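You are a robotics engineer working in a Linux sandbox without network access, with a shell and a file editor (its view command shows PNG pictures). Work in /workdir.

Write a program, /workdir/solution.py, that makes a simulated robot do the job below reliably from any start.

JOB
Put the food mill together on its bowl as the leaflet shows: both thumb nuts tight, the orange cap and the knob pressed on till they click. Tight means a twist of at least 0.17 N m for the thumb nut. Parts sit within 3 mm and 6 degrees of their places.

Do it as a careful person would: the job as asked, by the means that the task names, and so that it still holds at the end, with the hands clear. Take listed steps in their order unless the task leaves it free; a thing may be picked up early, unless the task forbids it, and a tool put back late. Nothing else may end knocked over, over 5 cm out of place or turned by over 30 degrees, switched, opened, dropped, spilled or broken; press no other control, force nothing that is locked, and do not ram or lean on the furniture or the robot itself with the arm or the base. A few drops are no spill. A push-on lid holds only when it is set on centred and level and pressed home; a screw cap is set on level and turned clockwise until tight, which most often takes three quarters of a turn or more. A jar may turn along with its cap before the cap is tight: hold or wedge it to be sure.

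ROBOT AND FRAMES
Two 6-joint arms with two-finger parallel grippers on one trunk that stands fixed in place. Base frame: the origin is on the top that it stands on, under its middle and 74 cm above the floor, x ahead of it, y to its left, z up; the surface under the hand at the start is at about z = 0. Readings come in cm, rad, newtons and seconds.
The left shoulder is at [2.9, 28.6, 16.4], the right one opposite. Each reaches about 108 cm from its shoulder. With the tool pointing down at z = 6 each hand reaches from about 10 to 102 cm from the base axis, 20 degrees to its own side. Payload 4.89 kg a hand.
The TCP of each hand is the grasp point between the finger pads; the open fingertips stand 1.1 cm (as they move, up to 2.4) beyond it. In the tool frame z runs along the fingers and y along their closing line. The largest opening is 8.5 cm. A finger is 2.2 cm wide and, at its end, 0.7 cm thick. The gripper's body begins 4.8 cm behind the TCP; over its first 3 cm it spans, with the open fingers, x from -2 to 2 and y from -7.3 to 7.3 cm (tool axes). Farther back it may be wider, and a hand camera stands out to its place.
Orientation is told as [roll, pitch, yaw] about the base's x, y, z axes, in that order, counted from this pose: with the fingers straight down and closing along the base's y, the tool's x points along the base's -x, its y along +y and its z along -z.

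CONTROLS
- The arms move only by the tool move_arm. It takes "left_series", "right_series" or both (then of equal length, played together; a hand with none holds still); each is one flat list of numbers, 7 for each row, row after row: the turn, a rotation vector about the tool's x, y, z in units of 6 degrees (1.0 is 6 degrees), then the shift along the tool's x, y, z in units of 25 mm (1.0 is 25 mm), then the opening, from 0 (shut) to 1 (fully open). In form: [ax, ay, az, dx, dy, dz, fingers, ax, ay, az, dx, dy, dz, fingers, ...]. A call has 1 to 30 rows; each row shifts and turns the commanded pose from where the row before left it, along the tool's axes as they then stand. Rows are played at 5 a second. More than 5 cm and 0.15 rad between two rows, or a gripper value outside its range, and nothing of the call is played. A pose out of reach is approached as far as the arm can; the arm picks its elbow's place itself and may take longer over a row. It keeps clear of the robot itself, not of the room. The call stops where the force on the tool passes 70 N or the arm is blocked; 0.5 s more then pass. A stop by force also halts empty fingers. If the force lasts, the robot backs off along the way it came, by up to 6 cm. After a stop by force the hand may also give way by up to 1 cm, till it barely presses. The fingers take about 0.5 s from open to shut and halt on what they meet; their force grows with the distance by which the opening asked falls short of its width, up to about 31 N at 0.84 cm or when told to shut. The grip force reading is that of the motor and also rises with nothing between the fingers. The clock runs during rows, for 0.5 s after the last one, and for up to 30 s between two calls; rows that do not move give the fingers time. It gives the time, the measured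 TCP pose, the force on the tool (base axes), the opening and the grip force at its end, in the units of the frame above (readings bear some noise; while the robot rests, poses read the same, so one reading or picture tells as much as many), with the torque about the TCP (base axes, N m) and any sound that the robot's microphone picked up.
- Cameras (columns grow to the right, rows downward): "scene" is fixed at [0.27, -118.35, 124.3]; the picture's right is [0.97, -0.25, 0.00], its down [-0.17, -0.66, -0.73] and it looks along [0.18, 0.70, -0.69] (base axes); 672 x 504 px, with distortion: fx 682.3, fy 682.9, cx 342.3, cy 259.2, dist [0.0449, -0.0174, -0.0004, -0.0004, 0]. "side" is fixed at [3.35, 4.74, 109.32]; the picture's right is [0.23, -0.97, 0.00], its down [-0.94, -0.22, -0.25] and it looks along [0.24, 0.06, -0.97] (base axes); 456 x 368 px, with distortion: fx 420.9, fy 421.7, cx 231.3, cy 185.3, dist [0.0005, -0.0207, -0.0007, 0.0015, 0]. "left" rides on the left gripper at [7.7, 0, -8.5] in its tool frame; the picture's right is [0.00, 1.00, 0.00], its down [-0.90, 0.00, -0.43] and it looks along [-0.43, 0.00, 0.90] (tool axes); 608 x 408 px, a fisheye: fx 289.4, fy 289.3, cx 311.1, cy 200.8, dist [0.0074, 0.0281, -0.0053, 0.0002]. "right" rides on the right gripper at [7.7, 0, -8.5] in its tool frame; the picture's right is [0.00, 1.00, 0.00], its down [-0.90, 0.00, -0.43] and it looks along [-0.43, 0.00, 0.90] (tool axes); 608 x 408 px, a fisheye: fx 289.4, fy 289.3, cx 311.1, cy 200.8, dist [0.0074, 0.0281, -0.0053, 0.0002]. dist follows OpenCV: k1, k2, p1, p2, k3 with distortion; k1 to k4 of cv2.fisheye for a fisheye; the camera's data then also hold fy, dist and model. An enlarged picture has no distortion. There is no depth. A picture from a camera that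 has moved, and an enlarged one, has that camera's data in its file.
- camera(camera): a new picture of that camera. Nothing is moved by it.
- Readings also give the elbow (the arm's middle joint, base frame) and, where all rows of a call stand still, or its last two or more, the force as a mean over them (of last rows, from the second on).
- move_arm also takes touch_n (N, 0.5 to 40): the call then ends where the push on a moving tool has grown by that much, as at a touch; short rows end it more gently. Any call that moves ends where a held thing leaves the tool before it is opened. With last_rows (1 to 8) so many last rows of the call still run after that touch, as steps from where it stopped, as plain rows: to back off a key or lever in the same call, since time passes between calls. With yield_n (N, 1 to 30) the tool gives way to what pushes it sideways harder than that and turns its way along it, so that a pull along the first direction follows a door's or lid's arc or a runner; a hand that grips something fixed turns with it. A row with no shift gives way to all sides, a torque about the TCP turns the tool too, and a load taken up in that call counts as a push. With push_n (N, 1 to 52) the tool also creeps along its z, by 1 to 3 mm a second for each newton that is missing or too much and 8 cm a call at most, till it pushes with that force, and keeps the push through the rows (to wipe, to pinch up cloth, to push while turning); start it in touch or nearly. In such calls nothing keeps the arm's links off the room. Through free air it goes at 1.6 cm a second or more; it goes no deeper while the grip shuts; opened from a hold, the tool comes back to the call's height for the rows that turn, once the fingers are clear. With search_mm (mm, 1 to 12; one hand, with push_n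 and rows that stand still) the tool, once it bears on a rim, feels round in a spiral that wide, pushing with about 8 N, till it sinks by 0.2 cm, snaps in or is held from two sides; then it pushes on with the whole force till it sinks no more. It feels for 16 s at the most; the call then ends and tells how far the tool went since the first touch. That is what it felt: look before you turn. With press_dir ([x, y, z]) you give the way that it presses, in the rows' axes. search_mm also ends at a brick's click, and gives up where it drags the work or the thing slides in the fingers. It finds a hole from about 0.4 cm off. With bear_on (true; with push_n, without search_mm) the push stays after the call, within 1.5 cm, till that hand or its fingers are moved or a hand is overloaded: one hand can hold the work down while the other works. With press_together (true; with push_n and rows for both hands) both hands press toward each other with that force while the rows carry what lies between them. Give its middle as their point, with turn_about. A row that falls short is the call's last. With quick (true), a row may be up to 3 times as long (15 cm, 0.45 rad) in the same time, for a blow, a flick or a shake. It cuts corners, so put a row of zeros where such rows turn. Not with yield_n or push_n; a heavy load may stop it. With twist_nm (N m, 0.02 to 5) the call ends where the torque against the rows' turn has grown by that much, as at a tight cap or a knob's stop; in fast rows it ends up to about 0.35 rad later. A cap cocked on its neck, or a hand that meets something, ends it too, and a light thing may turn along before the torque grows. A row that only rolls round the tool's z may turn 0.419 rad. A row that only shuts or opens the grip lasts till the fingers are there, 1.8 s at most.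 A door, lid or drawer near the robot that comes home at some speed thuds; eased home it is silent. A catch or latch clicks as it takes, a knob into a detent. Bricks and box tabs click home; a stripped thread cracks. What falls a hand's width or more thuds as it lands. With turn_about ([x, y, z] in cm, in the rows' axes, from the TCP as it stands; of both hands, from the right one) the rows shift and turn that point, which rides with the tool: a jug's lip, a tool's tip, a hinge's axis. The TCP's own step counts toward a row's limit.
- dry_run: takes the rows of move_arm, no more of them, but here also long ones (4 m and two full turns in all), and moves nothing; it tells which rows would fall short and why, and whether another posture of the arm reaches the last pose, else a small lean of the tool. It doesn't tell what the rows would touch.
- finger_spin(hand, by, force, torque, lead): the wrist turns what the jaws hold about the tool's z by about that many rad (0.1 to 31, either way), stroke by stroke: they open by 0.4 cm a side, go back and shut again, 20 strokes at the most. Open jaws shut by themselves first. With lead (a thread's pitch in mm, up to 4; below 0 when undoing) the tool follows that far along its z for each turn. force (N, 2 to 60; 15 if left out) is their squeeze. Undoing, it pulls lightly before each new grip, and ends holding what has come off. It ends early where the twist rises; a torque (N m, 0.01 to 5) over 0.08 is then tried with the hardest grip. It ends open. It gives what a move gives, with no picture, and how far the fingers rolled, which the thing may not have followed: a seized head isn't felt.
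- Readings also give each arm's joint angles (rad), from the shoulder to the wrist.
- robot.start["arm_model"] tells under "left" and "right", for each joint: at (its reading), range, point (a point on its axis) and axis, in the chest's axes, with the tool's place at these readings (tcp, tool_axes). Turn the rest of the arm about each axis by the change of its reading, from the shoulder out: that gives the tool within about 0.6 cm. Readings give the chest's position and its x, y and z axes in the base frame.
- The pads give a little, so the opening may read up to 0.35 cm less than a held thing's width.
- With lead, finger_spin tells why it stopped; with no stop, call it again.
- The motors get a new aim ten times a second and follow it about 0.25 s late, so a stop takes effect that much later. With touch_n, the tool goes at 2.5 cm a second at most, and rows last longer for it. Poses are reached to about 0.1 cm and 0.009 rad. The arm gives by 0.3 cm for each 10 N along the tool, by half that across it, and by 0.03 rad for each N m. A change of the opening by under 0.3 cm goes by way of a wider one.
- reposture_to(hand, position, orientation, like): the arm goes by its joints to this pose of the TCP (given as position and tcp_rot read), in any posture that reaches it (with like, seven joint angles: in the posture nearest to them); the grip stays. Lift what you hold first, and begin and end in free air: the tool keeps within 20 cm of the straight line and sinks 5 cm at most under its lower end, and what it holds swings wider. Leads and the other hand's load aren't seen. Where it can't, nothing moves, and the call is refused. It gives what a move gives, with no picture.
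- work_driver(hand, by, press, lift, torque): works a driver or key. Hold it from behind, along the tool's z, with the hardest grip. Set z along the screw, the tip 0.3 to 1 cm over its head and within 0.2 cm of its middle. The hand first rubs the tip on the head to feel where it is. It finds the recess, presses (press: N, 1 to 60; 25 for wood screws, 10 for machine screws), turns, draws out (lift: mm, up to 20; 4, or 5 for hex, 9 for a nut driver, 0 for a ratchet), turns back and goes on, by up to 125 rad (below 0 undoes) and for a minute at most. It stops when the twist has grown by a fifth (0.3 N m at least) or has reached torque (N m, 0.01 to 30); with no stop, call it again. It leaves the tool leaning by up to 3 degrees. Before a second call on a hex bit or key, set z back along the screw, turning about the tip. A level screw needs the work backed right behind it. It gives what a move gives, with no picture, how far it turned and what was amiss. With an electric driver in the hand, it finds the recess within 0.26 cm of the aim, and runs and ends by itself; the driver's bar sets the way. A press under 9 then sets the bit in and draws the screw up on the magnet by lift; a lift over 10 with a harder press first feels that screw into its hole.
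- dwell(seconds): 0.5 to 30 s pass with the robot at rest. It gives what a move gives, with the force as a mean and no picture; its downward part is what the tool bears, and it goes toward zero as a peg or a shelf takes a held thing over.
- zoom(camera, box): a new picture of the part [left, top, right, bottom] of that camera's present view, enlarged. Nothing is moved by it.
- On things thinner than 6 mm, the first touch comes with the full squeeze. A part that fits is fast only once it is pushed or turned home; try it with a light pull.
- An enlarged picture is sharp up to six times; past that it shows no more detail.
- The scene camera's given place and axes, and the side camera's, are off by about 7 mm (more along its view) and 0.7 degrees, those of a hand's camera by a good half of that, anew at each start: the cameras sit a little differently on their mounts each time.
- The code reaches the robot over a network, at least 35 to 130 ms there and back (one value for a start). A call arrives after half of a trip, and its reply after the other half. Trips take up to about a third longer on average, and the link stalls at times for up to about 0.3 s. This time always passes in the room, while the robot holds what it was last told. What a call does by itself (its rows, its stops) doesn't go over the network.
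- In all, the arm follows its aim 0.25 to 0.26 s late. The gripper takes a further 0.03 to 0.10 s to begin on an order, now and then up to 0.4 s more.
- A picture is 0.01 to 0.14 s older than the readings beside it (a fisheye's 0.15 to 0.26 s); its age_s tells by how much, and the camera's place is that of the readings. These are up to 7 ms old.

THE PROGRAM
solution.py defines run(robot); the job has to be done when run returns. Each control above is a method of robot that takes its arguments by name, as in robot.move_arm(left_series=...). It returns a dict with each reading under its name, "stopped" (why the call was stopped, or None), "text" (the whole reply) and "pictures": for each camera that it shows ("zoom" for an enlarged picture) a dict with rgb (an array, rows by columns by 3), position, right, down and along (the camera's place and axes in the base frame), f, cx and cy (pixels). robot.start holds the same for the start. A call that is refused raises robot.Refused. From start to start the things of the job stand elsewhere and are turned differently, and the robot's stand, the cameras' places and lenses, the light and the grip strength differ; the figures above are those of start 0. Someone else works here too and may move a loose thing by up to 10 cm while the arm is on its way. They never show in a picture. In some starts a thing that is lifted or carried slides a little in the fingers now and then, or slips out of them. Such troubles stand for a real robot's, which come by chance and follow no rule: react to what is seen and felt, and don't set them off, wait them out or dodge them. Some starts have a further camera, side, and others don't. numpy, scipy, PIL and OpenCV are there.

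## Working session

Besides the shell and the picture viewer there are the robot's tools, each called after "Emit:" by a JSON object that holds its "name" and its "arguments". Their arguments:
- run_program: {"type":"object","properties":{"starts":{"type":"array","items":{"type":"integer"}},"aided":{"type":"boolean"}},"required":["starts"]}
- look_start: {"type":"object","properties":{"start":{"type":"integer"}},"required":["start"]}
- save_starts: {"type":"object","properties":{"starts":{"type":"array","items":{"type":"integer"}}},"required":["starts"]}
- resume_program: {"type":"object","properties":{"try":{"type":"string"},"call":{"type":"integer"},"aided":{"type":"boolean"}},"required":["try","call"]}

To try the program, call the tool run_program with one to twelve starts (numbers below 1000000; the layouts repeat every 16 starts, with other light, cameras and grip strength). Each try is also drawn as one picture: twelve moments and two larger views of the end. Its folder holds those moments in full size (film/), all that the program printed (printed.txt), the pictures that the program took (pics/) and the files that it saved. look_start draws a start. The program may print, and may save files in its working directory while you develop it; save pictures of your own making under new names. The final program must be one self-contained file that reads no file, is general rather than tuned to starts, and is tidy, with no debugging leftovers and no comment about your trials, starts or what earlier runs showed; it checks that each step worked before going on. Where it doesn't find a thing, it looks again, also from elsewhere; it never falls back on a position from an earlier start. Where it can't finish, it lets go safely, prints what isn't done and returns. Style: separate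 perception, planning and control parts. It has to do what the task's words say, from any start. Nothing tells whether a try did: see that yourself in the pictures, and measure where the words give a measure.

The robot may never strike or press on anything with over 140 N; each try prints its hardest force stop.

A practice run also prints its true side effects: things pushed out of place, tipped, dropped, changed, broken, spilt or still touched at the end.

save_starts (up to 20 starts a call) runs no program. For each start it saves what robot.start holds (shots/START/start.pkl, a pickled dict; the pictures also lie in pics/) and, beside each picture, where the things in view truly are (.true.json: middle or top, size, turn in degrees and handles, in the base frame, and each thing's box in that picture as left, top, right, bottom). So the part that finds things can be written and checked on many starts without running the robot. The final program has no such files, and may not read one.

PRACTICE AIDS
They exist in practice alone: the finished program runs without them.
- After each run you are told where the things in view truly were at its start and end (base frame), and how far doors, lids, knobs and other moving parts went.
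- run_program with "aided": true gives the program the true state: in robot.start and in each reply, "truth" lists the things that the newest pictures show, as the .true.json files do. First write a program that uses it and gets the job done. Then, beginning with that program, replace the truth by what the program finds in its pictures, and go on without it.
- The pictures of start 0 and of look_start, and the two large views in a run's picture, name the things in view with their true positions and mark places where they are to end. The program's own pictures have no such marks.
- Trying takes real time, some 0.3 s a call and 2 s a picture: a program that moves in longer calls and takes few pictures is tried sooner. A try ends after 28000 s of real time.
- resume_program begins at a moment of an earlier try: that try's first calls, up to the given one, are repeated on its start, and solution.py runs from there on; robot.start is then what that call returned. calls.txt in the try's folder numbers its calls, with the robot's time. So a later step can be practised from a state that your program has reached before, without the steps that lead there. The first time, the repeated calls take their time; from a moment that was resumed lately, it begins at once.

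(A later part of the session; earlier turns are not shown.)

```bash
cd /workdir; cat src/s2_see.py
```

```text
# =============================================================================
# Perception: cameras, contour fitting, calibration and search
# =============================================================================

CAMERA_MOUNT = shift(7.68, 0, -8.44) @ turn(y=-0.445) @ turn(z=np.pi / 2)
TONE_MIX = np.array([[0.3, 0.5, 0.2], [1, 0, -1], [-0.5, 1, -0.5]], np.float32)
WOOD_TONE = np.array([4.7, 0.51, 0.05])


class Optics:
    """What is learnt about a hand's camera: where it sits and how the bench's wood looks in it."""

    def __init__(self):
        self.mount, self.wood = CAMERA_MOUNT, WOOD_TONE

    def balance(self, views):
        tones = np.concatenate([view.tones[::4, ::4].reshape(-1, 3) for view in views])
        wooden = (np.abs(tones - WOOD_TONE) < [1, 0.25, 0.08]).all(1)
        if wooden.any():
            self.wood = np.median(tones[wooden], 0)


class View:
    """An enlarged (pinhole) picture with the pose of the tool that took it."""

    def __init__(self, picture, tool, optics, screen, arms):
        self.rgb = np.ascontiguousarray(picture["rgb"])
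        self.f = picture["f"]
        self.centre = np.array([picture["cx"], picture["cy"]])
        self.size = np.array(self.rgb.shape[1::-1])
        self.tool, self.optics = tool, optics
        self.screen = screen  # triangles of the hand and its load
        self.arms = arms  # balls that fill the rest of the robot

    @property
    def camera(self):
        return self.tool @ self.optics.mount

    @property
    def eye(self):
        return self.camera[:3, 3]

    def project(self, points):
        local = apply(inverse(self.camera), points)
        return self.f * local[..., :2] / np.maximum(local[..., 2:], 1e-3) + self.centre

    def rays(self, pixels):
        flat = (np.asarray(pixels, float) - self.centre) / self.f
        return np.concatenate([flat, np.ones_like(flat[..., :1])], -1) @ self.camera[:3, :3].T

    def on_level(self, pixels, height):
        rays = self.rays(pixels)
        return self.eye + rays * (height - self.eye[2]) / np.minimum(rays[..., 2:], -1e-6)

    def scale(self, point):
        """Pixels for each cm at that point."""
        return self.f / max(apply(inverse(self.camera), point)[2], 1.0)

    def contains(self, pixels, border=2):
        return ((pixels >= border) & (pixels < self.size - 1 - border)).all(-1)

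    @property
    def coarse_pixels(self):
        return np.stack(np.meshgrid(*(np.arange(2, size, 4) for size in self.size)), -1)

    def enlarged(self, coarse_mask):
        return cv2.resize(coarse_mask.astype(np.uint8), self.size.tolist(), interpolation=cv2.INTER_NEAREST) > 0

    def brush(self, width):
        """A square for cv2's filters that covers so many cm of the bench."""
        side = width * self.scale(self.on_level(self.size / 2, 2.0))
        return np.ones((2 * int(side / 2) + 1,) * 2, np.uint8)

    @cached_property
    def tones(self):
        """Log brightness, red against blue, and green against both: shadows touch only the first."""
        return cv2.transform(np.log(cv2.GaussianBlur(self.rgb.astype(np.float32), (0, 0), 1) + 8), TONE_MIX)

    @cached_property
    def tints(self):
        light, red, green = cv2.split(self.tones - self.optics.wood.astype(np.float32))
        yellow = green - 0.12 * red
        dark = cv2.morphologyEx(light, cv2.MORPH_BLACKHAT, self.brush(4.5)) > 0.45
        return {"wood": (np.abs(red) < 0.25) & (np.abs(yellow) < 0.035),
                "cream": (np.abs(red + 0.1) < 0.3) & (yellow > 0.035) & (yellow < 0.18) & (light > -0.8),
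                "green": (yellow > 0.18) & (red < 0.3),
                "orange": (red > 0.4) & (green < 0.3),
                "grey": (np.abs(red + 0.47) < 0.185) & (green < 0.03) & (light > -0.65),
                "blue": (red < -0.62) & (green < 0.05),
                "black": dark & (green < 0.1) & (red < 0.25)}

    def tinted(self, part):
        return np.any([self.tints[tint] for tint in part.tints], 0)

    def silhouette(self, triangles):
        a, b, c = apply(inverse(self.camera), triangles).transpose(1, 0, 2)
        shown = ((np.cross(b - a, c - a) * a).sum(1) < 0) & (np.min([a, b, c], 0)[:, 2] > 1)
        mask = np.zeros(self.size[::-1], np.uint8)
        for corners in np.round(8 * self.project(triangles[shown])).astype(np.int32):
            cv2.fillConvexPoly(mask, corners, 1, shift=3)
        return mask

    @cached_property
    def past_arms(self):
        """The pixels that no arm covers."""
        rays = unit(self.rays(self.coarse_pixels))
        towards = self.arms[:, :3] - self.eye
        sine = np.minimum((self.arms[:, 3] + 0.8) / np.linalg.norm(towards, axis=1), 1)
        return self.enlarged((rays @ unit(towards).T < np.sqrt(1 - sine ** 2)).all(-1))

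    @cached_property
    def past_robot(self):
        return self.past_arms & (cv2.dilate(self.silhouette(self.screen), self.brush(0.8)) == 0)


def sample(image, pixels, beyond=None):
    """The image's values at the pixels. Outside it they are `beyond`, or else those of its border."""
    flat = np.asarray(pixels, np.float32).reshape(-1, 2)
    rows = np.pad(flat, ((0, -len(flat) % 1024), (0, 0))).reshape(-1, 1024, 2)
    border = cv2.BORDER_REPLICATE if beyond is None else cv2.BORDER_CONSTANT
    values = cv2.remap(np.asarray(image, np.float32), rows, None, cv2.INTER_LINEAR, None, border, beyond or 0)
    return values.reshape(-1, *image.shape[2:])[:len(flat)].reshape(pixels.shape[:-1] + image.shape[2:])


def hidden(view, points, triangles, slack=0.015):
    """Which points lie behind one of the triangles (all in the base frame)."""
    corners = apply(inverse(view.camera), triangles)
    local = apply(inverse(view.camera), points)
    a, b, c = corners.transpose(1, 0, 2)
    normal = np.cross(b - a, c - a)
    reach = np.einsum("ij,ij->i", normal, a)
    front = reach < -1e-9
    a, b, c, normal, reach = a[front], b[front], c[front], normal[front], reach[front]
    rays = unit(local)
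    inside = np.ones((len(points), len(a)), bool)
    for first, second in ((a, b), (b, c), (c, a)):
        inside &= rays @ unit(np.cross(second, first)).T > 2e-5
    point, face = np.nonzero(inside)
    depth = reach[face] / np.einsum("ij,ij->i", rays[point], normal[face])
    behind = np.zeros(len(points), bool)
    behind[point[depth < np.linalg.norm(local[point], axis=1) - slack]] = True
    return behind


class Outline:
    """The contour points of a mesh that one view shows, in the mesh's own frame."""

    def __init__(self, mesh, frame, view, others=(), count=400):
        self.view = view
        eye = apply(inverse(frame), view.eye)
        spacing = max(3 / view.scale(apply(frame, mesh.middle)), 6 * np.ptp(mesh.edges) / count)
        edge, share = mesh.contour(eye, spacing)
        along = mesh.edges[edge, 1] - mesh.edges[edge, 0]
        points = mesh.edges[edge, 0] + share[:, None] * along
        world = apply(frame, points)
        sight = world.mean(0) - view.eye
        in_line = [other.triangles for other in others if np.linalg.norm(np.cross(other.middle - view.eye, unit(sight)))
                   < other.part.mesh.radius + mesh.radius]
        triangles = np.concatenate([apply(frame, mesh.triangles), view.screen, *in_line])
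        pixels = view.project(world)
        shown = view.contains(pixels, 4) & (sample(view.past_arms, pixels) > 0.5) & ~hidden(view, world, triangles)
        self.points, self.edge, self.share = points[shown], edge[shown], share[shown]
        ahead = view.project(apply(frame, self.points + 0.01 * unit(along[shown])))
        self.along = unit(ahead - self.pixels(frame))
        self.across = self.along[:, ::-1] * [1, -1]

    def pixels(self, frame):
        return self.view.project(apply(frame, self.points))

    def find_edges(self, frame, reach, weights, keep=4):
        """Looks across the contour for edges: their offsets in pixels and their strengths."""
        self.anchor = self.pixels(frame)
        offsets = np.arange(-reach - 2, reach + 3)
        pixels = (self.anchor[:, None, None] + offsets[:, None, None] * self.across[:, None, None]
                  + np.array([-2, 0, 2])[:, None] * self.along[:, None, None])
        profile = sample(self.view.tones, pixels).mean(2)
        slope = np.linalg.norm((profile[:, 2:] - profile[:, :-2]) * weights, axis=-1)
        left, middle, right = slope[:, :-2], slope[:, 1:-1], slope[:, 2:]
        peaks = np.where((middle >= left) & (middle > right), middle, 0)
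        place = offsets[2:-2] + 0.5 * (left - right) / np.minimum(left - 2 * middle + right, -1e-9)
        best = np.argsort(-peaks, axis=1)[:, :keep]
        strength = np.take_along_axis(peaks, best, 1)
        self.strength = strength ** 2 / (strength ** 2 + 0.07 ** 2)
        self.strength *= np.sqrt(strength / (strength.max(1, keepdims=True, initial=0) + 1e-9))
        self.found = np.where(strength > 0, np.take_along_axis(place, best, 1), 0)

    def offsets(self, frame):
        return ((self.pixels(frame) - self.anchor) * self.across).sum(1)

    def match(self, frame, width):
        """For each point, the miss to its likeliest edge and the weight that this deserves."""
        miss = self.found - self.offsets(frame)[:, None]
        weight = self.strength * np.exp(-0.5 * (miss / width) ** 2)
        best = weight.argmax(1)[:, None]
        return np.take_along_axis(miss, best, 1)[:, 0], np.take_along_axis(weight, best, 1)[:, 0]


def nudged(frame, step, basis):
    """The pose after a shift and a small turn, both given in the basis frame."""
    return basis @ shift(*step[:3]) @ turn(*step[3:6]) @ inverse(basis) @ frame


def track(part, placing, spread, views, reach, others=()):
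    """Finds the parameters of `placing(parameters, view)` that lay the part's contours on edges.

    `spread` is their uncertainty about zero, `reach` is how far the edges are looked for,
    and `others` are things that may hide some of it.
    Also returns, for each view, the share of the contour that was found.
    """
    spread = np.asarray(spread, float)
    step = np.zeros(len(spread))
    for span in (reach, reach / 2.5, 0.0):
        tracked = []
        for view in views:
            frame = placing(step, view)
            outline = Outline(part.mesh, frame, view, others)
            if len(outline.points) >= 8:
                window = max(5, int(span * view.scale(apply(frame, part.mesh.middle))))
                outline.find_edges(frame, window, (0.6, 2, 3) if part.tints[0] in ("green", "orange") else (1, 2, 2))
                slope = [outline.offsets(placing(step + probe, view)) / 1e-4 for probe in 1e-4 * np.eye(len(step))]
                tracked.append((outline, window, np.transpose(slope)))
        for narrowing in (0.7, 0.7, 0.5, 0.5, 0.35, 0.35, 0.3, 0.3):
            normal, pull = np.diag(spread ** -2.0), -step / spread ** 2
            for outline, window, slope in tracked:
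                miss, weight = outline.match(placing(step, outline.view), narrowing * window)
                weight = weight * 25 / len(miss)
                normal += slope.T @ (slope * weight[:, None])
                pull += slope.T @ (weight * miss)
            step = step + np.linalg.solve(normal, pull)
    shares = {o.view: o.match(placing(step, o.view), 2.0)[1].mean() for o, _, _ in tracked}
    return step, np.array([shares.get(view, 0.0) for view in views])


def fit_pose(part, guess, views, spread, reach=0.4, others=(), basis=None):
    """The part's pose in the views, and the share of its contour that each of them shows.

    The spread is along and about the axes of the basis, or else the base's, at the part's middle.
    """
    if basis is None:
        basis = pose(apply(guess, part.mesh.middle))
    step, shares = track(part, lambda step, _: nudged(guess, step, basis), spread, views, reach, others)
    return nudged(guess, step, basis), shares


def fit_best(part, guesses, views, spread, enough=0.7, **options):
    """The best of the fits from several guesses, the likeliest first, and its mean share."""
    best = None, -1.0
    for guess in guesses:
        frame, shares = fit_pose(part, guess, views, spread, **options)
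        if shares.mean() > best[1] + 0.03:
            best = frame, shares.mean()
        if best[1] > enough:
            break
    return best


def which_way_round(part, frame, views, others):
    """The pose or the same end for end, whichever the contours and the ring on the part's underside speak for."""
    radius, middle = part.underside
    rim = replace(part, mesh=Mesh(rod(radius, 0, 0.01, sides=32)))
    options = []
    for guess in (frame, frame @ lying(2 * middle, np.pi)):
        option, shares = fit_pose(part, guess, views, [0.2, 0.2, 0.2, 0.03, 0.03, 0.03], 0.2, others)
        rings = fit_pose(rim, option, views, [0.03, 0.03, 0.05, 1e-3, 1e-3, 1e-3], 0.1, basis=option)[1]
        facing = np.maximum([unit(option[:3, 3] - view.eye) @ option[:3, 2] - 0.25 for view in views], 0)
        options.append((shares.mean() + facing @ (rings - 0.4), option))
    return options[1][1] if options[1][0] > options[0][0] + 0.03 else frame


def fit_mount(bowl, views):
    """Where the camera sits on the hand, where the bowl stands, and the share of its contour found."""
    def mount_at(step):
        return CAMERA_MOUNT @ shift(*step[:3]) @ turn(*step[3:6])

    best = None, None, -1.0
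    for first in np.array([(0, 0, 0), *np.diag([0.5, 0.5, 0.7])[::-1], *np.diag([-0.5, -0.5, -0.7])[::-1]]):
        offset = np.pad(first, (0, 3))

        def placing(step, view):
            camera = view.tool @ mount_at(offset + step[:6])
            return view.camera @ inverse(camera) @ shift(*step[6:]) @ bowl

        step, shares = track(BOWL, placing, [0.4, 0.4, 0.4, 0.01, 0.01, 0.01, 1, 1, 0.02], views, reach=1.0)
        if shares.mean() > best[2]:
            best = mount_at(offset + step[:6]), shift(*step[6:]) @ bowl, shares.mean()
        if best[2] > 0.7:
            break
    return best


class Search:
    """Finds parts by their colour and shape in those pixels of the views that nothing else explains."""

    UNKNOWN = 0.35  # the worth of a pixel that cannot be seen
    LEAST_SCORE = 0.45

    def __init__(self, views, room, known=(), floor=0.0, thorough=False):
        self.views, self.known, self.floor = views, [], floor
        self.enough = 1.0 if thorough else 0.6  # the score at which no other way to lie is tried
        self.open = {view: view.past_robot & room.bench_in(view) for view in views}
        for thing in known:
            self.explain(thing)

    def explain(self, thing):
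        self.known.append(thing)
        for view in self.views if thing.part not in TRAYS else ():
            covered = cv2.dilate(view.silhouette(thing.triangles), view.brush(0.8)) > 0
            self.open[view] &= ~(covered & view.tinted(thing.part))

    def seeds(self, part):
        """The middles of those patches of the part's colour that are large enough."""
        patches = []
        for view in self.views:
            mask = (view.tints[part.tints[0]] & self.open[view]).astype(np.uint8)
            mask = cv2.morphologyEx(mask, cv2.MORPH_OPEN, view.brush(0.45))
            _, _, stats, middles = cv2.connectedComponentsWithStats(mask)
            for count, point in zip(stats[1:, 4], view.on_level(middles[1:], part.mesh.cloud[:, 2].mean() + self.floor + part.level)):
                share = count / view.scale(point) ** 2 / part.mesh.radius ** 2
                if share > 0.12:
                    patches.append((abs(np.log(share / 1.5)), point))
        seeds = []
        for _, point in sorted(patches, key=lambda patch: patch[0]):
            if all(np.linalg.norm(point - seed) > 0.6 * part.mesh.radius for seed in seeds):
                seeds.append(point)
        return seeds[:20]

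    def align(self, part, rest, seed, evidence):
        """Poses near the seed that lie in that way and cover the most of the part's colour.

        There is one for each quarter turn, since a part can look much the same turned round.
        """
        x, y, z = apply(rest, part.mesh.landmarks).T
        step = part.mesh.radius / 7

        def best(place, offsets, yaws):
            trials = np.array(list(itertools.product(place[0] + offsets, place[1] + offsets, [part.level], yaws)))
            cos, sin = np.cos(trials[:, 3:]), np.sin(trials[:, 3:])
            points = np.stack([cos * x - sin * y, sin * x + cos * y, z + 0 * cos], -1) + trials[:, None, :3]
            worth = sum(sample(image, view.project(points), self.UNKNOWN).mean(1) for view, image in evidence)
            return trials[np.argmax(worth)]

        period = 2 * np.pi if np.sin(lean_of(rest)) > 0.3 else part.period * (part.period > 1)
        frames = []
        for yaws in np.array_split(np.arange(0, period + 0.01, 0.08), max(round(2 * period / np.pi), 1)):
            start = seed - apply(turn(z=yaws.mean()) @ rest, part.mesh.cloud.mean(0))
            place = best(start, np.arange(-5, 6) * step, yaws[::2])
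            for fineness in (0.6, 0.3, 0.15):
                place = best(place, np.arange(-2, 3) * fineness * step, yaws)
            frames.append(upright(place[:3], place[3]) @ rest)
        return frames

    def polish(self, part, frame, rest, views):
        """The pose that fits the contours while the part stays on the bench, and its score."""
        reach, spread = 0.3 + part.mesh.radius / 12, part.spread(frame)
        frame, shares = fit_pose(part, frame, views, spread, reach, self.known)
        level = frame[2, 3] - rest[2, 3]
        if not -0.15 < level < 0.6 + part.level:
            frame = shift(z=np.clip(level, 0, 0.3 + part.level) - level) @ frame
            frame, shares = fit_pose(part, frame, views, spread * [1, 1, 0.01, 1, 1, 1], reach, self.known)
        share = np.average(shares, weights=shares + 1e-9)
        if part is HOPPER:
            handle = apply(frame, HANDLE)
            share *= 0.6 + 0.4 * max(sample(view.tints["green"], view.project(handle), 0) for view in views)
        likelihood = 1.0 if lean_of(rest) < 0.1 else 0.85
        return likelihood * share * np.sqrt(max(self.agreement(part, frame, views), 0)), frame

    def agreement(self, part, frame, views):
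        """How much more of the part's colour is inside its silhouettes than round them."""
        counts = np.zeros((2, 2))
        for view in views:
            inside = view.silhouette(apply(frame, part.mesh.triangles))
            around = cv2.dilate(inside, view.brush(1.0 + 0.1 * part.mesh.radius)) - inside
            tinted = view.tinted(part)
            for count, area in zip(counts, (inside, around)):
                area = (area > 0) & self.open[view]
                count += np.array([tinted[area].sum(), area.sum()]) / view.scale(frame[:3, 3]) ** 2
        inside, around = counts[:, 0] / (counts[:, 1] + 0.1 * part.mesh.radius ** 2)
        return inside - around

    def showing(self, point, radius):
        """Up to four views that show the most of what is round the point."""
        probes = point + radius * np.concatenate([ring(0.7, 0, sides=8), [[0, 0, 0]]])
        shares = [sample(self.open[view], view.project(probes), 0).mean() for view in self.views]
        ranks = np.argsort([-share * view.scale(point) for share, view in zip(shares, self.views)])
        return [self.views[rank] for rank in ranks[:4] if shares[rank] > 0.25]

    def candidates(self, part, near):
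        """Scored poses of the part, best first. Other ways to lie are tried if it is not found standing."""
        seeds = [seed for seed in self.seeds(part) if near is None or np.linalg.norm((seed - near)[:2]) < 15]
        images = {view: cv2.blur(np.where(self.open[view], view.tinted(part), self.UNKNOWN).astype(np.float32),
                                 view.brush(0.1 * part.mesh.radius).shape) for view in self.views}
        found = []
        for seed in seeds:
            views = self.showing(seed, part.mesh.radius)
            here = [(0.0, None)]
            for rest in (np.eye(4), *part.other_rests) if views else ():
                rest = shift(z=self.floor) @ rest
                frames = self.align(part, rest, seed, [(view, images[view]) for view in views])
                rough = [self.agreement(part, frame, views) for frame in frames]
                here += [self.polish(part, frame, rest, views) for frame, agreement in zip(frames, rough)
                         if agreement > max(0.25, 0.75 * max(rough))]
                if not 0 < max(score for score, _ in here) < self.enough:
                    break
            found.append(max(here, key=lambda entry: entry[0]))
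        return sorted((entry for entry in found if entry[0] > self.LEAST_SCORE), key=lambda entry: -entry[0])

    def find(self, things, near=None):
        """Gives each thing its likeliest pose, or None. Things that look alike share out the patches."""
        def looks(thing):
            return thing.part in TRAYS, -round(thing.part.mesh.radius / 1.3 - 0.4), thing.part.tints

        for _, alike in itertools.groupby(sorted(things, key=looks), looks):
            alike = list(alike)
            options = {part: self.candidates(part, near)[:4] + [(0.0, None)] for part in {t.part for t in alike}}

            def worth(choice):
                places = [frame[:2, 3] for _, frame in choice if frame is not None]
                apart = all(np.linalg.norm(a - b) > 1.8 for a, b in itertools.combinations(places, 2))
                return apart * sum(score for score, _ in choice)

            for thing, (score, frame) in zip(alike, max(itertools.product(*(options[t.part] for t in alike)), key=worth)):
                thing.pose, thing.score = frame, score
                if frame is not None:
                    self.explain(thing)


class Room:
    """The fixed surroundings. Until they are measured, they are taken to be close."""

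    SILL_DEPTH, SILL_HEIGHTS = 22.5, (35.0, 39.0)
    LEAFLET_SIZE, LEAFLET_LEAN = (42.0, 32.7), 0.625

    def __init__(self):
        self.back, self.left, self.right = 62.0, 62.0, -60.0
        self.clutter = 10.0  # how high things that are not yet found may stand
        self.leaflet = None  # the middle of its foot edge, with x pointing to the wall

    def measure(self, views):
        """Finds the walls and the leaflet from where the bench's wood ends."""
        xs, ys = np.arange(0, 100, 0.5), np.arange(-60, 100, 0.5)
        cells = np.stack([*np.meshgrid(xs, ys), np.zeros((len(ys), len(xs)))], -1)
        wood = np.zeros(cells.shape[:2], np.uint8)
        for view in views:
            wooden = view.tints["wood"] & (view.tones[..., 0] > view.optics.wood[0] - 1.3)
            seen = sample(wooden & view.past_robot, view.project(cells), 0) > 0.5
            wood |= cv2.morphologyEx(seen.astype(np.uint8), cv2.MORPH_OPEN, np.ones((3, 3)))
        if wood.mean() < 0.1:
            raise Trouble("the bench is not in view")
        self.back = xs[wood.sum(0) > 16].max()
        self.left = ys[wood.sum(1) > 12].max()
        half = self.LEAFLET_SIZE[0] / 2
        front, sides = np.linspace(-half, half, 40), np.linspace(0, 10, 15)
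        edge = np.array([(0, y, -1, 0) for y in front] + [(x, s * half, 0, s) for x in sides for s in (-1, 1)])
        trials = np.array(list(itertools.product(np.arange(self.back - 28, self.back - 14, 0.5),
                                                 np.arange(-25, 35, 0.5), np.radians(np.arange(-6, 7)))))
        score = 0
        for outward, worth in ((0.6, 1), (1.8, 0.5), (-0.6, -2), (-3, -2)):
            points = (edge[:, :2] + outward * edge[:, 2:]) @ [1, 1j] * np.exp(1j * trials[:, 2:])
            points += trials[:, :1] + 1j * trials[:, 1:2]
            score += worth * sample(wood, 2 * np.stack([points.real - xs[0], points.imag - ys[0]], -1)).mean(1)
        x, y, yaw = trials[np.argmax(score)]
        self.leaflet = upright((x, y, 0), yaw)

    def bench_in(self, view):
        """The pixels whose rays reach the free part of the bench."""
        pixels = view.coarse_pixels
        x, y, _ = np.moveaxis(view.on_level(pixels, 0), -1, 0)
        free = (x > 0) & (x < self.back - 0.5) & (y < self.left - 0.5) & (y > -62) & ((x > 9) | (np.abs(y) > 6.5))
        face = inverse(self.leaflet @ turn(y=self.LEAFLET_LEAN))
        eye, rays = apply(face, view.eye), view.rays(pixels) @ face[:3, :3].T
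        hit = eye - rays * eye[0] / np.maximum(rays[..., :1], 1e-6)
        free &= (np.abs(hit[..., 1]) > self.LEAFLET_SIZE[0] / 2 + 1.5) | (hit[..., 2] < -0.7)
        return view.enlarged(free)

    def boxes(self):
        """Frames with the lower and upper corners of the solid boxes in them."""
        far, base = 300, np.eye(4)
        boxes = [(base, (-far, -far, -far), (far, far, self.clutter)),
                 (base, (self.back - 0.5, -far, 0), (far, far, far)),
                 (base, (-far, self.left - 1, 0), (far, far, far)),
                 (base, (-far, -far, 0), (far, self.right, 9)),
                 (base, (self.back - self.SILL_DEPTH, -far, self.SILL_HEIGHTS[0]), (far, far, self.SILL_HEIGHTS[1])),
                 (base, (-far, -6, 0), (9, 6, 11)), (base, (-far, -4, 0), (3, 4, far))]
        width, length = self.LEAFLET_SIZE
        if self.leaflet is None:
            foot, width = shift(x=self.back - self.SILL_DEPTH), far
        else:
            foot = self.leaflet
        face = foot @ turn(y=self.LEAFLET_LEAN)
        return boxes + [(face, (-0.3, -width / 2 - 0.5, 0), (20, width / 2 + 0.5, length + 0.5))]
```

```bash
cd /workdir; cat src/s3_plan.py
```

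```text
# =============================================================================
# Planning: kinematics, clearance, routes, viewpoints and grips
# =============================================================================

FULL_OPENING = 8.54
FINGERS_DOWN = turn(y=np.pi)


def fingertip(width):
    """How far the fingertips stand beyond the TCP at this opening."""
    return 2.4 - 1.3 * ((width - 0.8) / 7.7) ** 2


def hand_balls(width):
    """Rows of x, y, z and radius that fill the hand, in the tool frame."""
    y, tip = width / 2, fingertip(width)
    half = [(x, y + 0.38, tip - 0.38, 0.38) for x in (-0.8, 0, 0.8)]
    half += [(x, y + 0.65, tip - z, 0.65) for x in (-0.5, 0.5) for z in (1.05, 1.9, 2.8, 3.7)]
    half += [(x, y + 1.0, tip - 5.5, 1.1) for x in (-1, 1)]
    half += [(0, y + 1.9, tip - 5.3, 1.4), (0, min(y + 3.2, 5.9), tip - 7, 1.7), (0, 4.6, -7.6, 2.6)]
    body = [(0, 0, -7.2, 2.6), (0, 0, -10, 4.6), (8.5, 0, -10.2, 3.4), (5.5, 0, -11.5, 2.8), (-4.7, 0, -10, 3.2)]
    return np.concatenate([half, np.multiply(half, [1, -1, 1, 1]), body])


def finger_gap(width):
    """Points that fill the room between the fingers, so that nothing is ever straddled."""
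    return np.array(list(itertools.product([0], np.linspace(-0.5, 0.5, 9) * width, (fingertip(0) - 0.3, 0, -2, -4))))


def hand_mesh(width):
    """What the hand hides from its own camera."""
    y, tip = width / 2, fingertip(width)
    fingers = [((-1.15, 1.15), (y - 0.05, y + 0.85), (tip - 2, tip)),
               ((-1.15, 1.15), (y - 0.05, y + 1.4), (tip - 4.5, tip - 2)),
               ((-1.9, 1.9), (y - 0.6, min(y + 3.4, 7.4)), (-8, tip - 4.3))]
    return Mesh(block((-1.7, 1.7), (-5, 5), (-9, -5.4)),
                *(block(xs, np.multiply(ys, side), zs) for xs, ys, zs in fingers for side in (-1, 1)))


def carried(tools, balls):
    """For each tool pose, where these balls of the tool frame are."""
    moved = np.tile(np.asarray(balls, float), (len(tools), 1, 1))
    moved[..., :3] = np.einsum("nij,nkj->nki", tools[:, :3, :3], moved[..., :3]) + tools[:, None, :3, 3]
    return moved


def as_balls(points, radius):
    return np.concatenate([points, np.full((*np.shape(points)[:-1], 1), radius)], -1)


class Arm:
    """One arm with its elbow up.

    A state holds the TCP's position, the level part of the tool's z and the last joint's angle,
    so that a straight line between two states never runs into that joint's limit.
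    """

    UPPER, FORE, OFFSET, WRIST, TOOL = 42.5, 39.2, 13.4, 10.0, 24.2
    ROLL_LIMIT = 2.95

    def __init__(self, base):
        self.base = np.asarray(base, float)

    def skeleton(self, positions, axes):
        """The wrist's centre and link, the joints before it, and whether the arm reaches."""
        side = -np.sign(self.base[1])
        centre = positions - self.TOOL * axes
        x, y, _ = (centre - self.base).T
        span = np.hypot(x, y)
        heading = np.arctan2(y, x) - side * np.arcsin(np.minimum(self.OFFSET / span, 1))
        ahead = np.stack([np.cos(heading), np.sin(heading), 0 * heading], 1)
        left = np.cross(UP, ahead)
        link = np.cross(axes, left)
        wrist = centre - self.WRIST * unit(link) - self.OFFSET * side * left
        out, height = ((wrist - self.base) * ahead).sum(1), wrist[:, 2] - self.base[2]
        reach = np.hypot(out, height)
        fold = (self.UPPER ** 2 + reach ** 2 - self.FORE ** 2) / (2 * self.UPPER * reach)
        rise = np.arctan2(height, out) + np.arccos(np.clip(fold, -1, 1))
        elbow = self.base + self.UPPER * (np.cos(rise)[:, None] * ahead + np.sin(rise)[:, None] * UP)
        reached = ((span > self.OFFSET + 4) & (reach > 16.2) & (reach < self.UPPER + self.FORE - 3)
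                   & (rise < 2.9) & (np.linalg.norm(link, axis=1) > 0.4) & (axes[:, 2] < -0.3))
        return centre, unit(link), wrist, elbow, side * left, reached

    def states(self, tools):
        positions, axes = tools[:, :3, 3], tools[:, :3, 2]
        zero = -self.skeleton(positions, axes)[1]
        x = tools[:, :3, 0]
        roll = np.arctan2((np.cross(zero, x) * axes).sum(1), (zero * x).sum(1))
        return np.column_stack([positions, axes[:, :2], roll])

    def tools(self, states):
        down = -np.sqrt(np.maximum(1 - (states[:, 3:5] ** 2).sum(1), 0))
        axes = unit(np.column_stack([states[:, 3:5], down]))
        zero = -self.skeleton(states[:, :3], axes)[1]
        x = np.cos(states[:, 5:]) * zero + np.sin(states[:, 5:]) * np.cross(axes, zero)
        tools = np.tile(np.eye(4), (len(states), 1, 1))
        tools[:, :3] = np.stack([x, np.cross(axes, x), axes, states[:, :3]], -1)
        return tools

    def balls(self, tools, width):
        """For each tool pose, balls that fill the upper arm, forearm, wrist and hand."""
        axes = tools[:, :3, 2]
        centre, link, wrist, elbow, inward, reached = self.skeleton(tools[:, :3, 3], axes)
        base = np.broadcast_to(self.base, elbow.shape)

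        def chain(start, end, count, radius):
            return as_balls(np.linspace(start, end, count, axis=1), radius)

        upper = [chain(base - 12 * UP, base, 3, 7.0), chain(base, base + 15 * inward, 3, 6.5),
                 chain(base + 13.8 * inward, elbow + 13.8 * inward, 10, 5.0),
                 chain(elbow, elbow + 15 * inward, 3, 6.5)]
        fore = [chain(elbow, wrist, 9, 4.5)]
        joint = [chain(wrist - 2 * inward, wrist + 13 * inward, 4, 4.6),
                 chain(centre - 12 * link, centre, 4, 4.6), chain(centre - 2 * axes, centre + 11 * axes, 4, 4.6)]
        reached &= np.abs(self.states(tools)[:, 5]) < self.ROLL_LIMIT
        groups = [np.concatenate(group, 1) for group in (upper, fore, joint)]
        return [*groups, carried(tools, hand_balls(width))], reached

    def all_balls(self, tool, width):
        return np.concatenate(self.balls(tool[None], width)[0], 1)[0]


def ball_gaps(first, second):
    apart = np.linalg.norm(first[:, :, None, :3] - second[:, None, :, :3], axis=-1)
    return (apart - first[:, :, None, 3] - second[:, None, :, 3]).min((1, 2))


class Space:
    """Tells how clear one arm is of the room, the things, the other arm and itself."""

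    AMPLE = 3.0
    FINGER_ZONE = [(0, y, z, 3.4) for y in (-2.4, 2.4) for z in (1.5, -2.5)]  # which the robot keeps clear of itself

    def __init__(self, arm, room, things, other_arm, variety=0.0):
        self.arm, self.room, self.things, self.other_arm, self.variety = arm, room, things, other_arm, variety
        self.boxes = room.boxes()
        clouds = [apply(thing.pose, thing.part.mesh.cloud) for thing in things]
        self.tree = cKDTree(np.concatenate([[-UP], *clouds]), balanced_tree=False, compact_nodes=False)

    def beside(self, other_arm):
        """The same space with the other arm elsewhere."""
        space = copy.copy(self)
        space.other_arm = other_arm
        return space

    def without(self, thing):
        return Space(self.arm, self.room, [other for other in self.things if other is not thing], self.other_arm)

    def varied(self, costs):
        """The costs with some chance added, so that a second attempt differs from the first."""
        return costs + self.variety * RANDOM.random(np.shape(costs))

    def gaps_of(self, balls):
        """The clearance of each ball from the room and the things."""
        centres, radii = balls[..., :3], balls[..., 3]
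        gaps = np.full(radii.shape, self.AMPLE)
        for frame, low, high in self.boxes:
            local = apply(inverse(frame), centres)
            beyond = np.maximum(low - local, local - high)
            outside = np.linalg.norm(np.maximum(beyond, 0), axis=-1) + np.minimum(beyond.max(-1), 0)
            gaps = np.minimum(gaps, outside - radii)
        for chosen in (radii <= 1.5, radii > 1.5):
            near = chosen & (centres[..., 2] - radii < self.tree.maxes[2] + self.AMPLE)
            if near.any():
                distances = self.tree.query(centres[near], distance_upper_bound=radii[near].max() + self.AMPLE)[0]
                gaps[near] = np.minimum(gaps[near], distances - radii[near])
        return gaps

    def gaps(self, tools, width, load=None):
        """The clearance at each tool pose, given points of what the hand holds in the tool frame."""
        tools = np.reshape(tools, (-1, 4, 4))
        (upper, fore, joint, hand), reached = self.arm.balls(tools, width)
        bulk = np.concatenate([joint, hand[:, hand[0, :, 3] > 1.2], hand[:, :1]], 1)
        if load is not None:
            points = carried(tools, as_balls(load, 0.2))
            hand, bulk = np.concatenate([hand, points], 1), np.concatenate([bulk, points[:, ::8]], 1)
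        wide = np.concatenate([bulk, carried(tools, self.FINGER_ZONE)], 1)
        gaps = [self.gaps_of(np.concatenate([upper[:, 9:], fore, joint], 1)).min(1) - 0.5,
                self.gaps_of(hand).min(1),
                ball_gaps(wide, upper) - 1, ball_gaps(wide[:, joint.shape[1]:], fore) - 1,
                ball_gaps(np.concatenate([upper[:, -6:], fore, bulk], 1), self.other_arm[None]) - 2]
        return np.where(reached, np.min(gaps, 0), -self.AMPLE)


STATE_SCALE = np.array([1, 1, 1, 25, 25, 8])
STATE_RANGE = [0, -50, 4, -0.8, -0.8, -2.9], [55, 50, 36, 0.8, 0.8, 2.9]
CRUISING_HEIGHT = 14.0


def state_distance(first, second):
    return np.linalg.norm((second - first) * STATE_SCALE, axis=-1)


def between(first, second, spacing):
    return np.linspace(first, second, int(state_distance(first, second) / spacing) + 2)


def shortest_way(ends, nodes, clear):
    """The corners of the best clear way between the ends by way of the nodes, or None. Low travel costs more."""
    nodes = np.concatenate([ends, nodes[clear(nodes)]])
    shortfall = np.maximum(CRUISING_HEIGHT - nodes[:, 2], 0)
    level = np.linalg.norm(nodes[:, None, :2] - nodes[:, :2], axis=-1)
    costs = state_distance(nodes[:, None], nodes) + 3 + level * (shortfall[:, None] + shortfall) / 12
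    checked = set()
    for _ in range(250):
        before = dijkstra(costs, indices=1, return_predecessors=True)[1]
        if before[0] < 0:
            break
        path = [0]
        while path[-1] != 1:
            path.append(before[path[-1]])
        for a, b in zip(path, path[1:]):
            if (a, b) not in checked and not clear(between(nodes[a], nodes[b], 1.2)).all():
                costs[a, b] = costs[b, a] = np.inf
                break
            checked.add((a, b))
        else:
            return nodes[path]
    return None


def explore(ends, clear):
    """Grows a tree of short steps from each end, and returns the nodes of the first way that joins them."""
    def nearest(tree, state):
        return tree[np.argmin(state_distance(np.array([way[-1] for way in tree]), state))]

    trees = [[[end]] for end in ends]
    for _ in range(1200):
        own, other = trees = trees[::-1]
        aim = RANDOM.uniform(*STATE_RANGE)
        way = nearest(own, aim)
        node = way[-1] + (aim - way[-1]) * min(RANDOM.uniform(2, 8) / state_distance(way[-1], aim), 1)
        if clear(between(way[-1], node, 1.2)).all():
            own.append([*way, node])
            facing = nearest(other, node)
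            if clear(between(node, facing[-1], 1.2)).all():
                return np.array([*way, node, *facing])
    return ends


def plan_route(space, start, goal, width, load):
    """The corner states of a clear way between two tool poses, with as wide a margin as can be had."""
    ends = space.arm.states(np.array([start, goal]))
    ends[:, 5] = np.clip(ends[:, 5], 0.01 - Arm.ROLL_LIMIT, Arm.ROLL_LIMIT - 0.01)
    end_gaps = space.gaps(space.arm.tools(ends), width, load)
    if end_gaps[1] < 0:
        raise Trouble("there is no room for the arm where it is to go")

    def clear(margin, states):
        away = state_distance(states[:, None], ends)
        needed = np.minimum((end_gaps - 0.2 + 0.1 * margin * away).min(1), margin)
        return space.gaps(space.arm.tools(states), width, load) >= needed

    near_ends = np.unique([end * [1, 1, 1, lean, lean, 1] + [-back, 0, up, 0, 0, 0] for end in ends for lean in (1, 0)
                           for back in (0, 7, 15, 24) for up in (0, 3, 7, 12, 19)], axis=0)
    for margin, exploring in ((1.8, False), (1.2, False), (1.2, True), (0.5, False), (0.5, True)):
        test = partial(clear, margin)
        corners = shortest_way(ends, explore(ends, test) if exploring else near_ends, test)
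        if corners is not None:
            return corners
    raise Trouble("there is no clear way for the arm")


SLANTS = -np.radians([5, 20, 35, 50, 62])


def plan_viewpoint(space, start, point, size, tilt, width, load, avoid):
    """A tool pose near `start` that shows what is round the point, from another side than the eyes to avoid."""
    distance = 16 + size
    off_axis = turn(x=0.15) @ shift(z=distance)
    tools = np.array([shift(*point) @ turn(z=azimuth) @ turn(x=np.pi + slant) @ inverse(CAMERA_MOUNT @ off_axis)
                      for slant in SLANTS for azimuth in np.radians(np.arange(0, 360, 15))])
    sights = unit((tools @ CAMERA_MOUNT)[:, :3, 3] - point)
    costs = state_distance(space.arm.states(start[None]), space.arm.states(tools))
    costs += 60 * np.abs(np.arccos(sights[:, 2]) - tilt)
    for eye in avoid:
        costs += 300 * np.maximum(0.6 - np.arccos(np.clip(sights @ unit(eye - point), -1, 1)), 0)
    line = point + np.linspace(size + 1.5, distance - 2, 12)[:, None, None] * sights
    hindrance = space.gaps_of(as_balls(line, 0)).min(0)
    gaps = space.gaps(tools, width, load)
    costs += 40 * np.maximum(1.4 - hindrance, 0) + 10 * (space.AMPLE - gaps)
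    if gaps.max() < 0.5:
        raise Trouble("there is no room to look from")
    return tools[np.argmin(np.where(gaps >= min(gaps.max(), 1.5), space.varied(costs), np.inf))]


FINGER_PLAY = 1.7
LIFT = 3.0
SAG = 2.0  # how far a carried thing may slide down unseen
HOVER = SAG + 1.4
REGRIP_COST = 200
PITCHES = (0, 15, -15, 30, -30, 45, -45)  # degrees between the fingers and the part's axis
FALLEN_PITCHES = (45, -45, 60, -60, 90, -90, 115, -115)


def grip_sites(part, anywhere):
    """Frames on the part where the fingers can close along y. Those for putting it on come first."""
    if part is HOPPER:
        along_wall = shift(0, 6.46, part.grip_height) @ turn(x=-0.24)
        return [turn(z=way * angle) @ along_wall @ turn(z=flip)
                for angle in np.radians([5, 25, 45, 62, 118, 135, 152]) for way in (1, -1) for flip in (0, np.pi)]
    if part is CRANK_BY_ITS_ENDS:
        return [inverse(rest) @ upright((*apply(rest, (2.3, 0, part.grip_height))[:2], 0.97), way * np.pi / 2)
                for rest in part.other_rests for way in (1, -1)]
    all_round = [turn(z=yaw) for yaw in np.radians(range(0, 360, 15))]
    across = all_round[::12]
    sites = [shift(z=part.grip_height) @ side for side in (across if part in (BRIDGE, CRANK) else all_round)]
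    if anywhere and part is BRIDGE:
        sites += [shift(x, 0, part.grip_height) @ side for x in (-7.5, -4, 4, 7.5) for side in across]
    if anywhere and part is CRANK:
        sites += [shift(CRANK_ARM, 0, 2.3) @ side for side in all_round]
    if anywhere and part in (NUT, CAP):
        sites += [shift(z=0.55) @ turn(y=np.pi) @ side for side in all_round]
    return sites


def grips_on(part, pitches, anywhere=False):
    """Tool poses in the part's frame, by site and by style of grip, and what speaks against each."""
    styles = list(itertools.product(pitches, enumerate(part.grip_depths)))
    sites = np.array(grip_sites(part, anywhere))
    offsets = [turn(y=np.radians(pitch)) @ FINGERS_DOWN @ shift(z=depth - fingertip(part.width))
               for pitch, (_, depth) in styles]
    style_costs = np.array([15 * rank + abs(pitch) / 2 for pitch, (rank, _) in styles])
    spare = np.arange(len(sites)) >= len(grip_sites(part, False))
    return sites[:, None] @ offsets, style_costs + 40 * spare[:, None]


def width_at(part, grip):
    """How thick the part is between the pads at this grip."""
    x, y, z = apply(inverse(grip), part.mesh.cloud).T
    between_pads = (np.abs(x) < 1.1) & (np.abs(y) < (part.width + FINGER_PLAY) / 2) & (z < fingertip(part.width))
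    return np.ptp(y[between_pads])


def stand_off(part):
    """How far the open hand backs away from a grip to be clear of the part."""
    return part.mesh.high[2] - part.grip_height + part.grip_depths[0] + 2.5


def grip_costs(space, tools, part, lift):
    """What speaks against gripping or letting go at each tool pose; infinite where it is blocked."""
    shape, tools = tools.shape[:-2], tools.reshape(-1, 4, 4)
    opening = part.width + FINGER_PLAY
    backed = tools @ shift(z=-stand_off(part))
    gaps = np.where(tools[:, 2, 2] < -0.3, np.inf, 0)
    for moved in (tools, backed, shift(z=lift) @ tools, (tools + backed) / 2, shift(z=lift / 2) @ tools):
        free = gaps > 0.12
        if free.any():
            gaps[free] = np.minimum(gaps[free], space.gaps(moved[free], opening))
    free = gaps > 0.12
    costs = np.full(len(tools), np.inf)
    if free.any():
        body = space.gaps(backed[free], opening)
        roll = np.abs(space.arm.states(tools[free])[:, 5])
        costs[free] = 40 * np.maximum(0.35 - gaps[free], 0) + 8 * np.maximum(2 - body, 0) + 3 * roll
    return space.varied(costs).reshape(shape)


def taking_costs(space, thing, grips):
    """The same for taking the thing by these grips, where the closing fingers must not catch anything else."""
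    tools, part = thing.pose @ grips, thing.form
    costs = grip_costs(space, tools, part, LIFT)
    free = np.isfinite(costs)
    if free.any():
        around = space.without(thing)
        gaps = np.min([around.gaps_of(carried(shift(z=up) @ tools[free], hand_balls(part.width + play))).min(1)
                       for play, up in ((FINGER_PLAY, 0), (0, 0), (0, LIFT / 2), (0, LIFT))], 0)
        costs[free] += np.where(gaps > 0.05, 80 * np.maximum(0.35 - gaps, 0), np.inf)
    return costs


@dataclass
class Transfer:
    """A way to bring a thing to a goal."""

    cost: float
    grip: np.ndarray = None  # the tool's pose in the thing's frame
    goal: np.ndarray = None


def bench_gap(tools, part):
    """How far the hand would be above a bare bench when it lets go of the part at these poses."""
    balls = hand_balls(part.width + FINGER_PLAY)
    heights = tools[..., 2, :3] @ balls[:, :3].T + tools[..., 2, 3:] - balls[:, 3]
    return np.where(tools[..., 2, 2] < -0.45, heights.min(-1), -0.5)


def side_rests(part, grip):
    """The ways in which the part can be laid on its side with the fingers level."""
    if part is CRANK_BY_ITS_ENDS:
        return part.other_rests[:2]
    closing = np.arctan2(grip[0, 1], grip[1, 1])
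    return [rest @ turn(z=closing + half) for rest in part.other_rests[:1] if part.period < 1 for half in (0, np.pi)]


def regrips(part, grip):
    """How often the part has to be gripped again before it can be stood up."""
    if bench_gap(grip, part) > 0.1:
        return 0
    return 1 if any(bench_gap(rest @ grip, part) > 0.1 for rest in side_rests(part, grip)) else 2


def plan_grip(space, thing, straight=False):
    """The best grip on the thing where it is, if need be aslant or with the edges of the pads.

    One that has fallen is gripped aslant, so that it can be stood up.
    """
    part = thing.form
    pitches = (0,) if straight else FALLEN_PITCHES if thing.fallen and part is thing.part else PITCHES
    centred, style_costs = grips_on(part, pitches, anywhere=True)
    best = Transfer(np.inf)
    for aside in (0,) if straight or part is HOPPER else (0, 0.5, -0.5):
        grips = centred @ shift(x=aside)
        costs = taking_costs(space, thing, grips) + style_costs + 30 * abs(aside)
        free = np.isfinite(costs)
        costs[free] += [REGRIP_COST * regrips(part, grip) for grip in grips[free]]
        if costs.min() < best.cost:
            best = Transfer(costs.min(), grips.reshape(-1, 4, 4)[costs.argmin()])
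        if best.cost < 45 + 2 * space.variety:
            break
    return best


def plan_transfer(here, there, thing, goal, pitches):
    """The best grip that suits both the thing's place in one space and the goal in the other."""
    part = thing.part
    grips, style_costs = grips_on(part, pitches)
    taking = taking_costs(here, thing, grips) + style_costs
    useful = np.isfinite(taking).any(0)
    if not useful.any():
        return Transfer(np.inf)
    grips, taking = grips[:, useful], taking[:, useful]
    costs = taking[:, None] + grip_costs(there, goal @ grips, part, part.travel + HOVER)
    if part.period > np.pi:
        costs[~np.eye(len(grips), dtype=bool)] = np.inf
    first, second, style = np.unravel_index(costs.argmin(), costs.shape)
    grip = grips[first, style]
    reach = np.linalg.norm(thing.middle - here.arm.base)
    return Transfer(costs.min() + reach / 4, grip, goal @ grips[second, style] @ inverse(grip))


def plan_rests(space, taken, grip, near):
    """Poses on the bench or in a tray that a held thing can be let go in, the roomy and near ones first.

    It is stood up if the grip allows. If not, it is laid on its side, or else put as it was when it was taken.
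    """
    part = taken.form
    as_taken = shift(*-taken.pose[:2, 3], -taken.triangles[..., 2].min()) @ taken.pose
    rest = next((rest for rest in (np.eye(4), *side_rests(part, grip)) if bench_gap(rest @ grip, part) > -0.2), as_taken)
    rest = shift(z=max(0.25 - bench_gap(rest @ grip, part), 0)) @ rest
    ways = np.array([turn(z=yaw) @ rest for yaw in np.radians(range(0, 360, 30))])
    spots = np.array(list(itertools.product(np.arange(12, 50, 2.0), np.arange(-50, 56, 2.0), [0.0])))
    outlines = np.array([apply(way, part.mesh.landmarks[:16]) for way in ways])
    in_the_way = []
    for thing in space.things:
        cloud = thing.part.mesh.cloud
        if thing.part in TRAYS:
            spots[(np.abs(apply(inverse(thing.pose), spots)) < thing.part.mesh.high)[:, :2].all(1), 2] = TRAY_FLOOR
            cloud = cloud[cloud[:, 2] > TRAY_FLOOR + 0.1]
        in_the_way.append(apply(thing.pose, cloud[::2])[:, :2])
    room = cKDTree(np.concatenate(in_the_way)).query((spots[:, None, None] + outlines)[..., :2])[0].min(-1)
    room[space.gaps_of(as_balls(spots + 12 * UP, 9)) < 0] = 0
    tried = []
    for index in np.argsort(np.linalg.norm(spots - near, axis=1) + 6 * np.maximum(6 - room.max(1), 0)):
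        if room[index].max() > 1.2 and all(np.linalg.norm(spots[index] - spot) > 3 for spot in tried):
            tried.append(spots[index])
            goals = (shift(*spots[index]) @ ways)[room[index] > 1.2]
            costs = grip_costs(space, goals @ grip, part, LIFT)
            yield from (goals[best] for best in np.argsort(costs)[:3] if np.isfinite(costs[best]))


HANDLE_WIDTH, HANDLE_OPENING, HANDLE_STAND_OFF = 2.2, 5.0, 5.0
HANDLE_GRIPS = np.array([shift(*HANDLE) @ turn(z=way * np.pi / 2) @ turn(y=-way * pitch) @ FINGERS_DOWN
                         @ shift(z=1.4 - fingertip(HANDLE_WIDTH))
                         for pitch in np.radians([45, 30, 60]) for way in (1, -1)])
SPIN_ROLLS = np.linspace(-1.1, 2.8, 11)  # where the last joint passes while it spins a nut


def plan_hold(holder_space, worker_space, hopper):
    """The grip on the hopper's handle that leaves the other hand most room for nuts and crank, and that room."""
    tools = hopper @ HANDLE_GRIPS
    own = np.min([holder_space.gaps(tools @ shift(z=-back), HANDLE_OPENING) for back in (0, HANDLE_STAND_OFF)], 0)
    over_nuts = apply(hopper, [(x, 0, z) for x in (STUD, -STUD) for z in (10.3, 13.0)])
    states = [[*point, 0, 0, roll] for point in over_nuts for roll in SPIN_ROLLS]
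    spinning = worker_space.arm.tools(np.array(states))
    over_shaft = worker_space.arm.tools(np.array([[*apply(hopper, (0, 0, z)), 0, 0, 0] for z in (12, 16)]))
    working = np.concatenate([spinning, over_shaft])
    rooms = np.full(len(tools), -np.inf)
    for index in np.flatnonzero(own > 0.3):
        space = worker_space.beside(holder_space.arm.all_balls(tools[index], HANDLE_OPENING))
        rooms[index] = min(space.gaps(working, 3.6).min(), 0.5) + 0.1 * min(own[index], 1)
    best = np.argmax(np.round(rooms, 2))
    return HANDLE_GRIPS[best], rooms[best]
```

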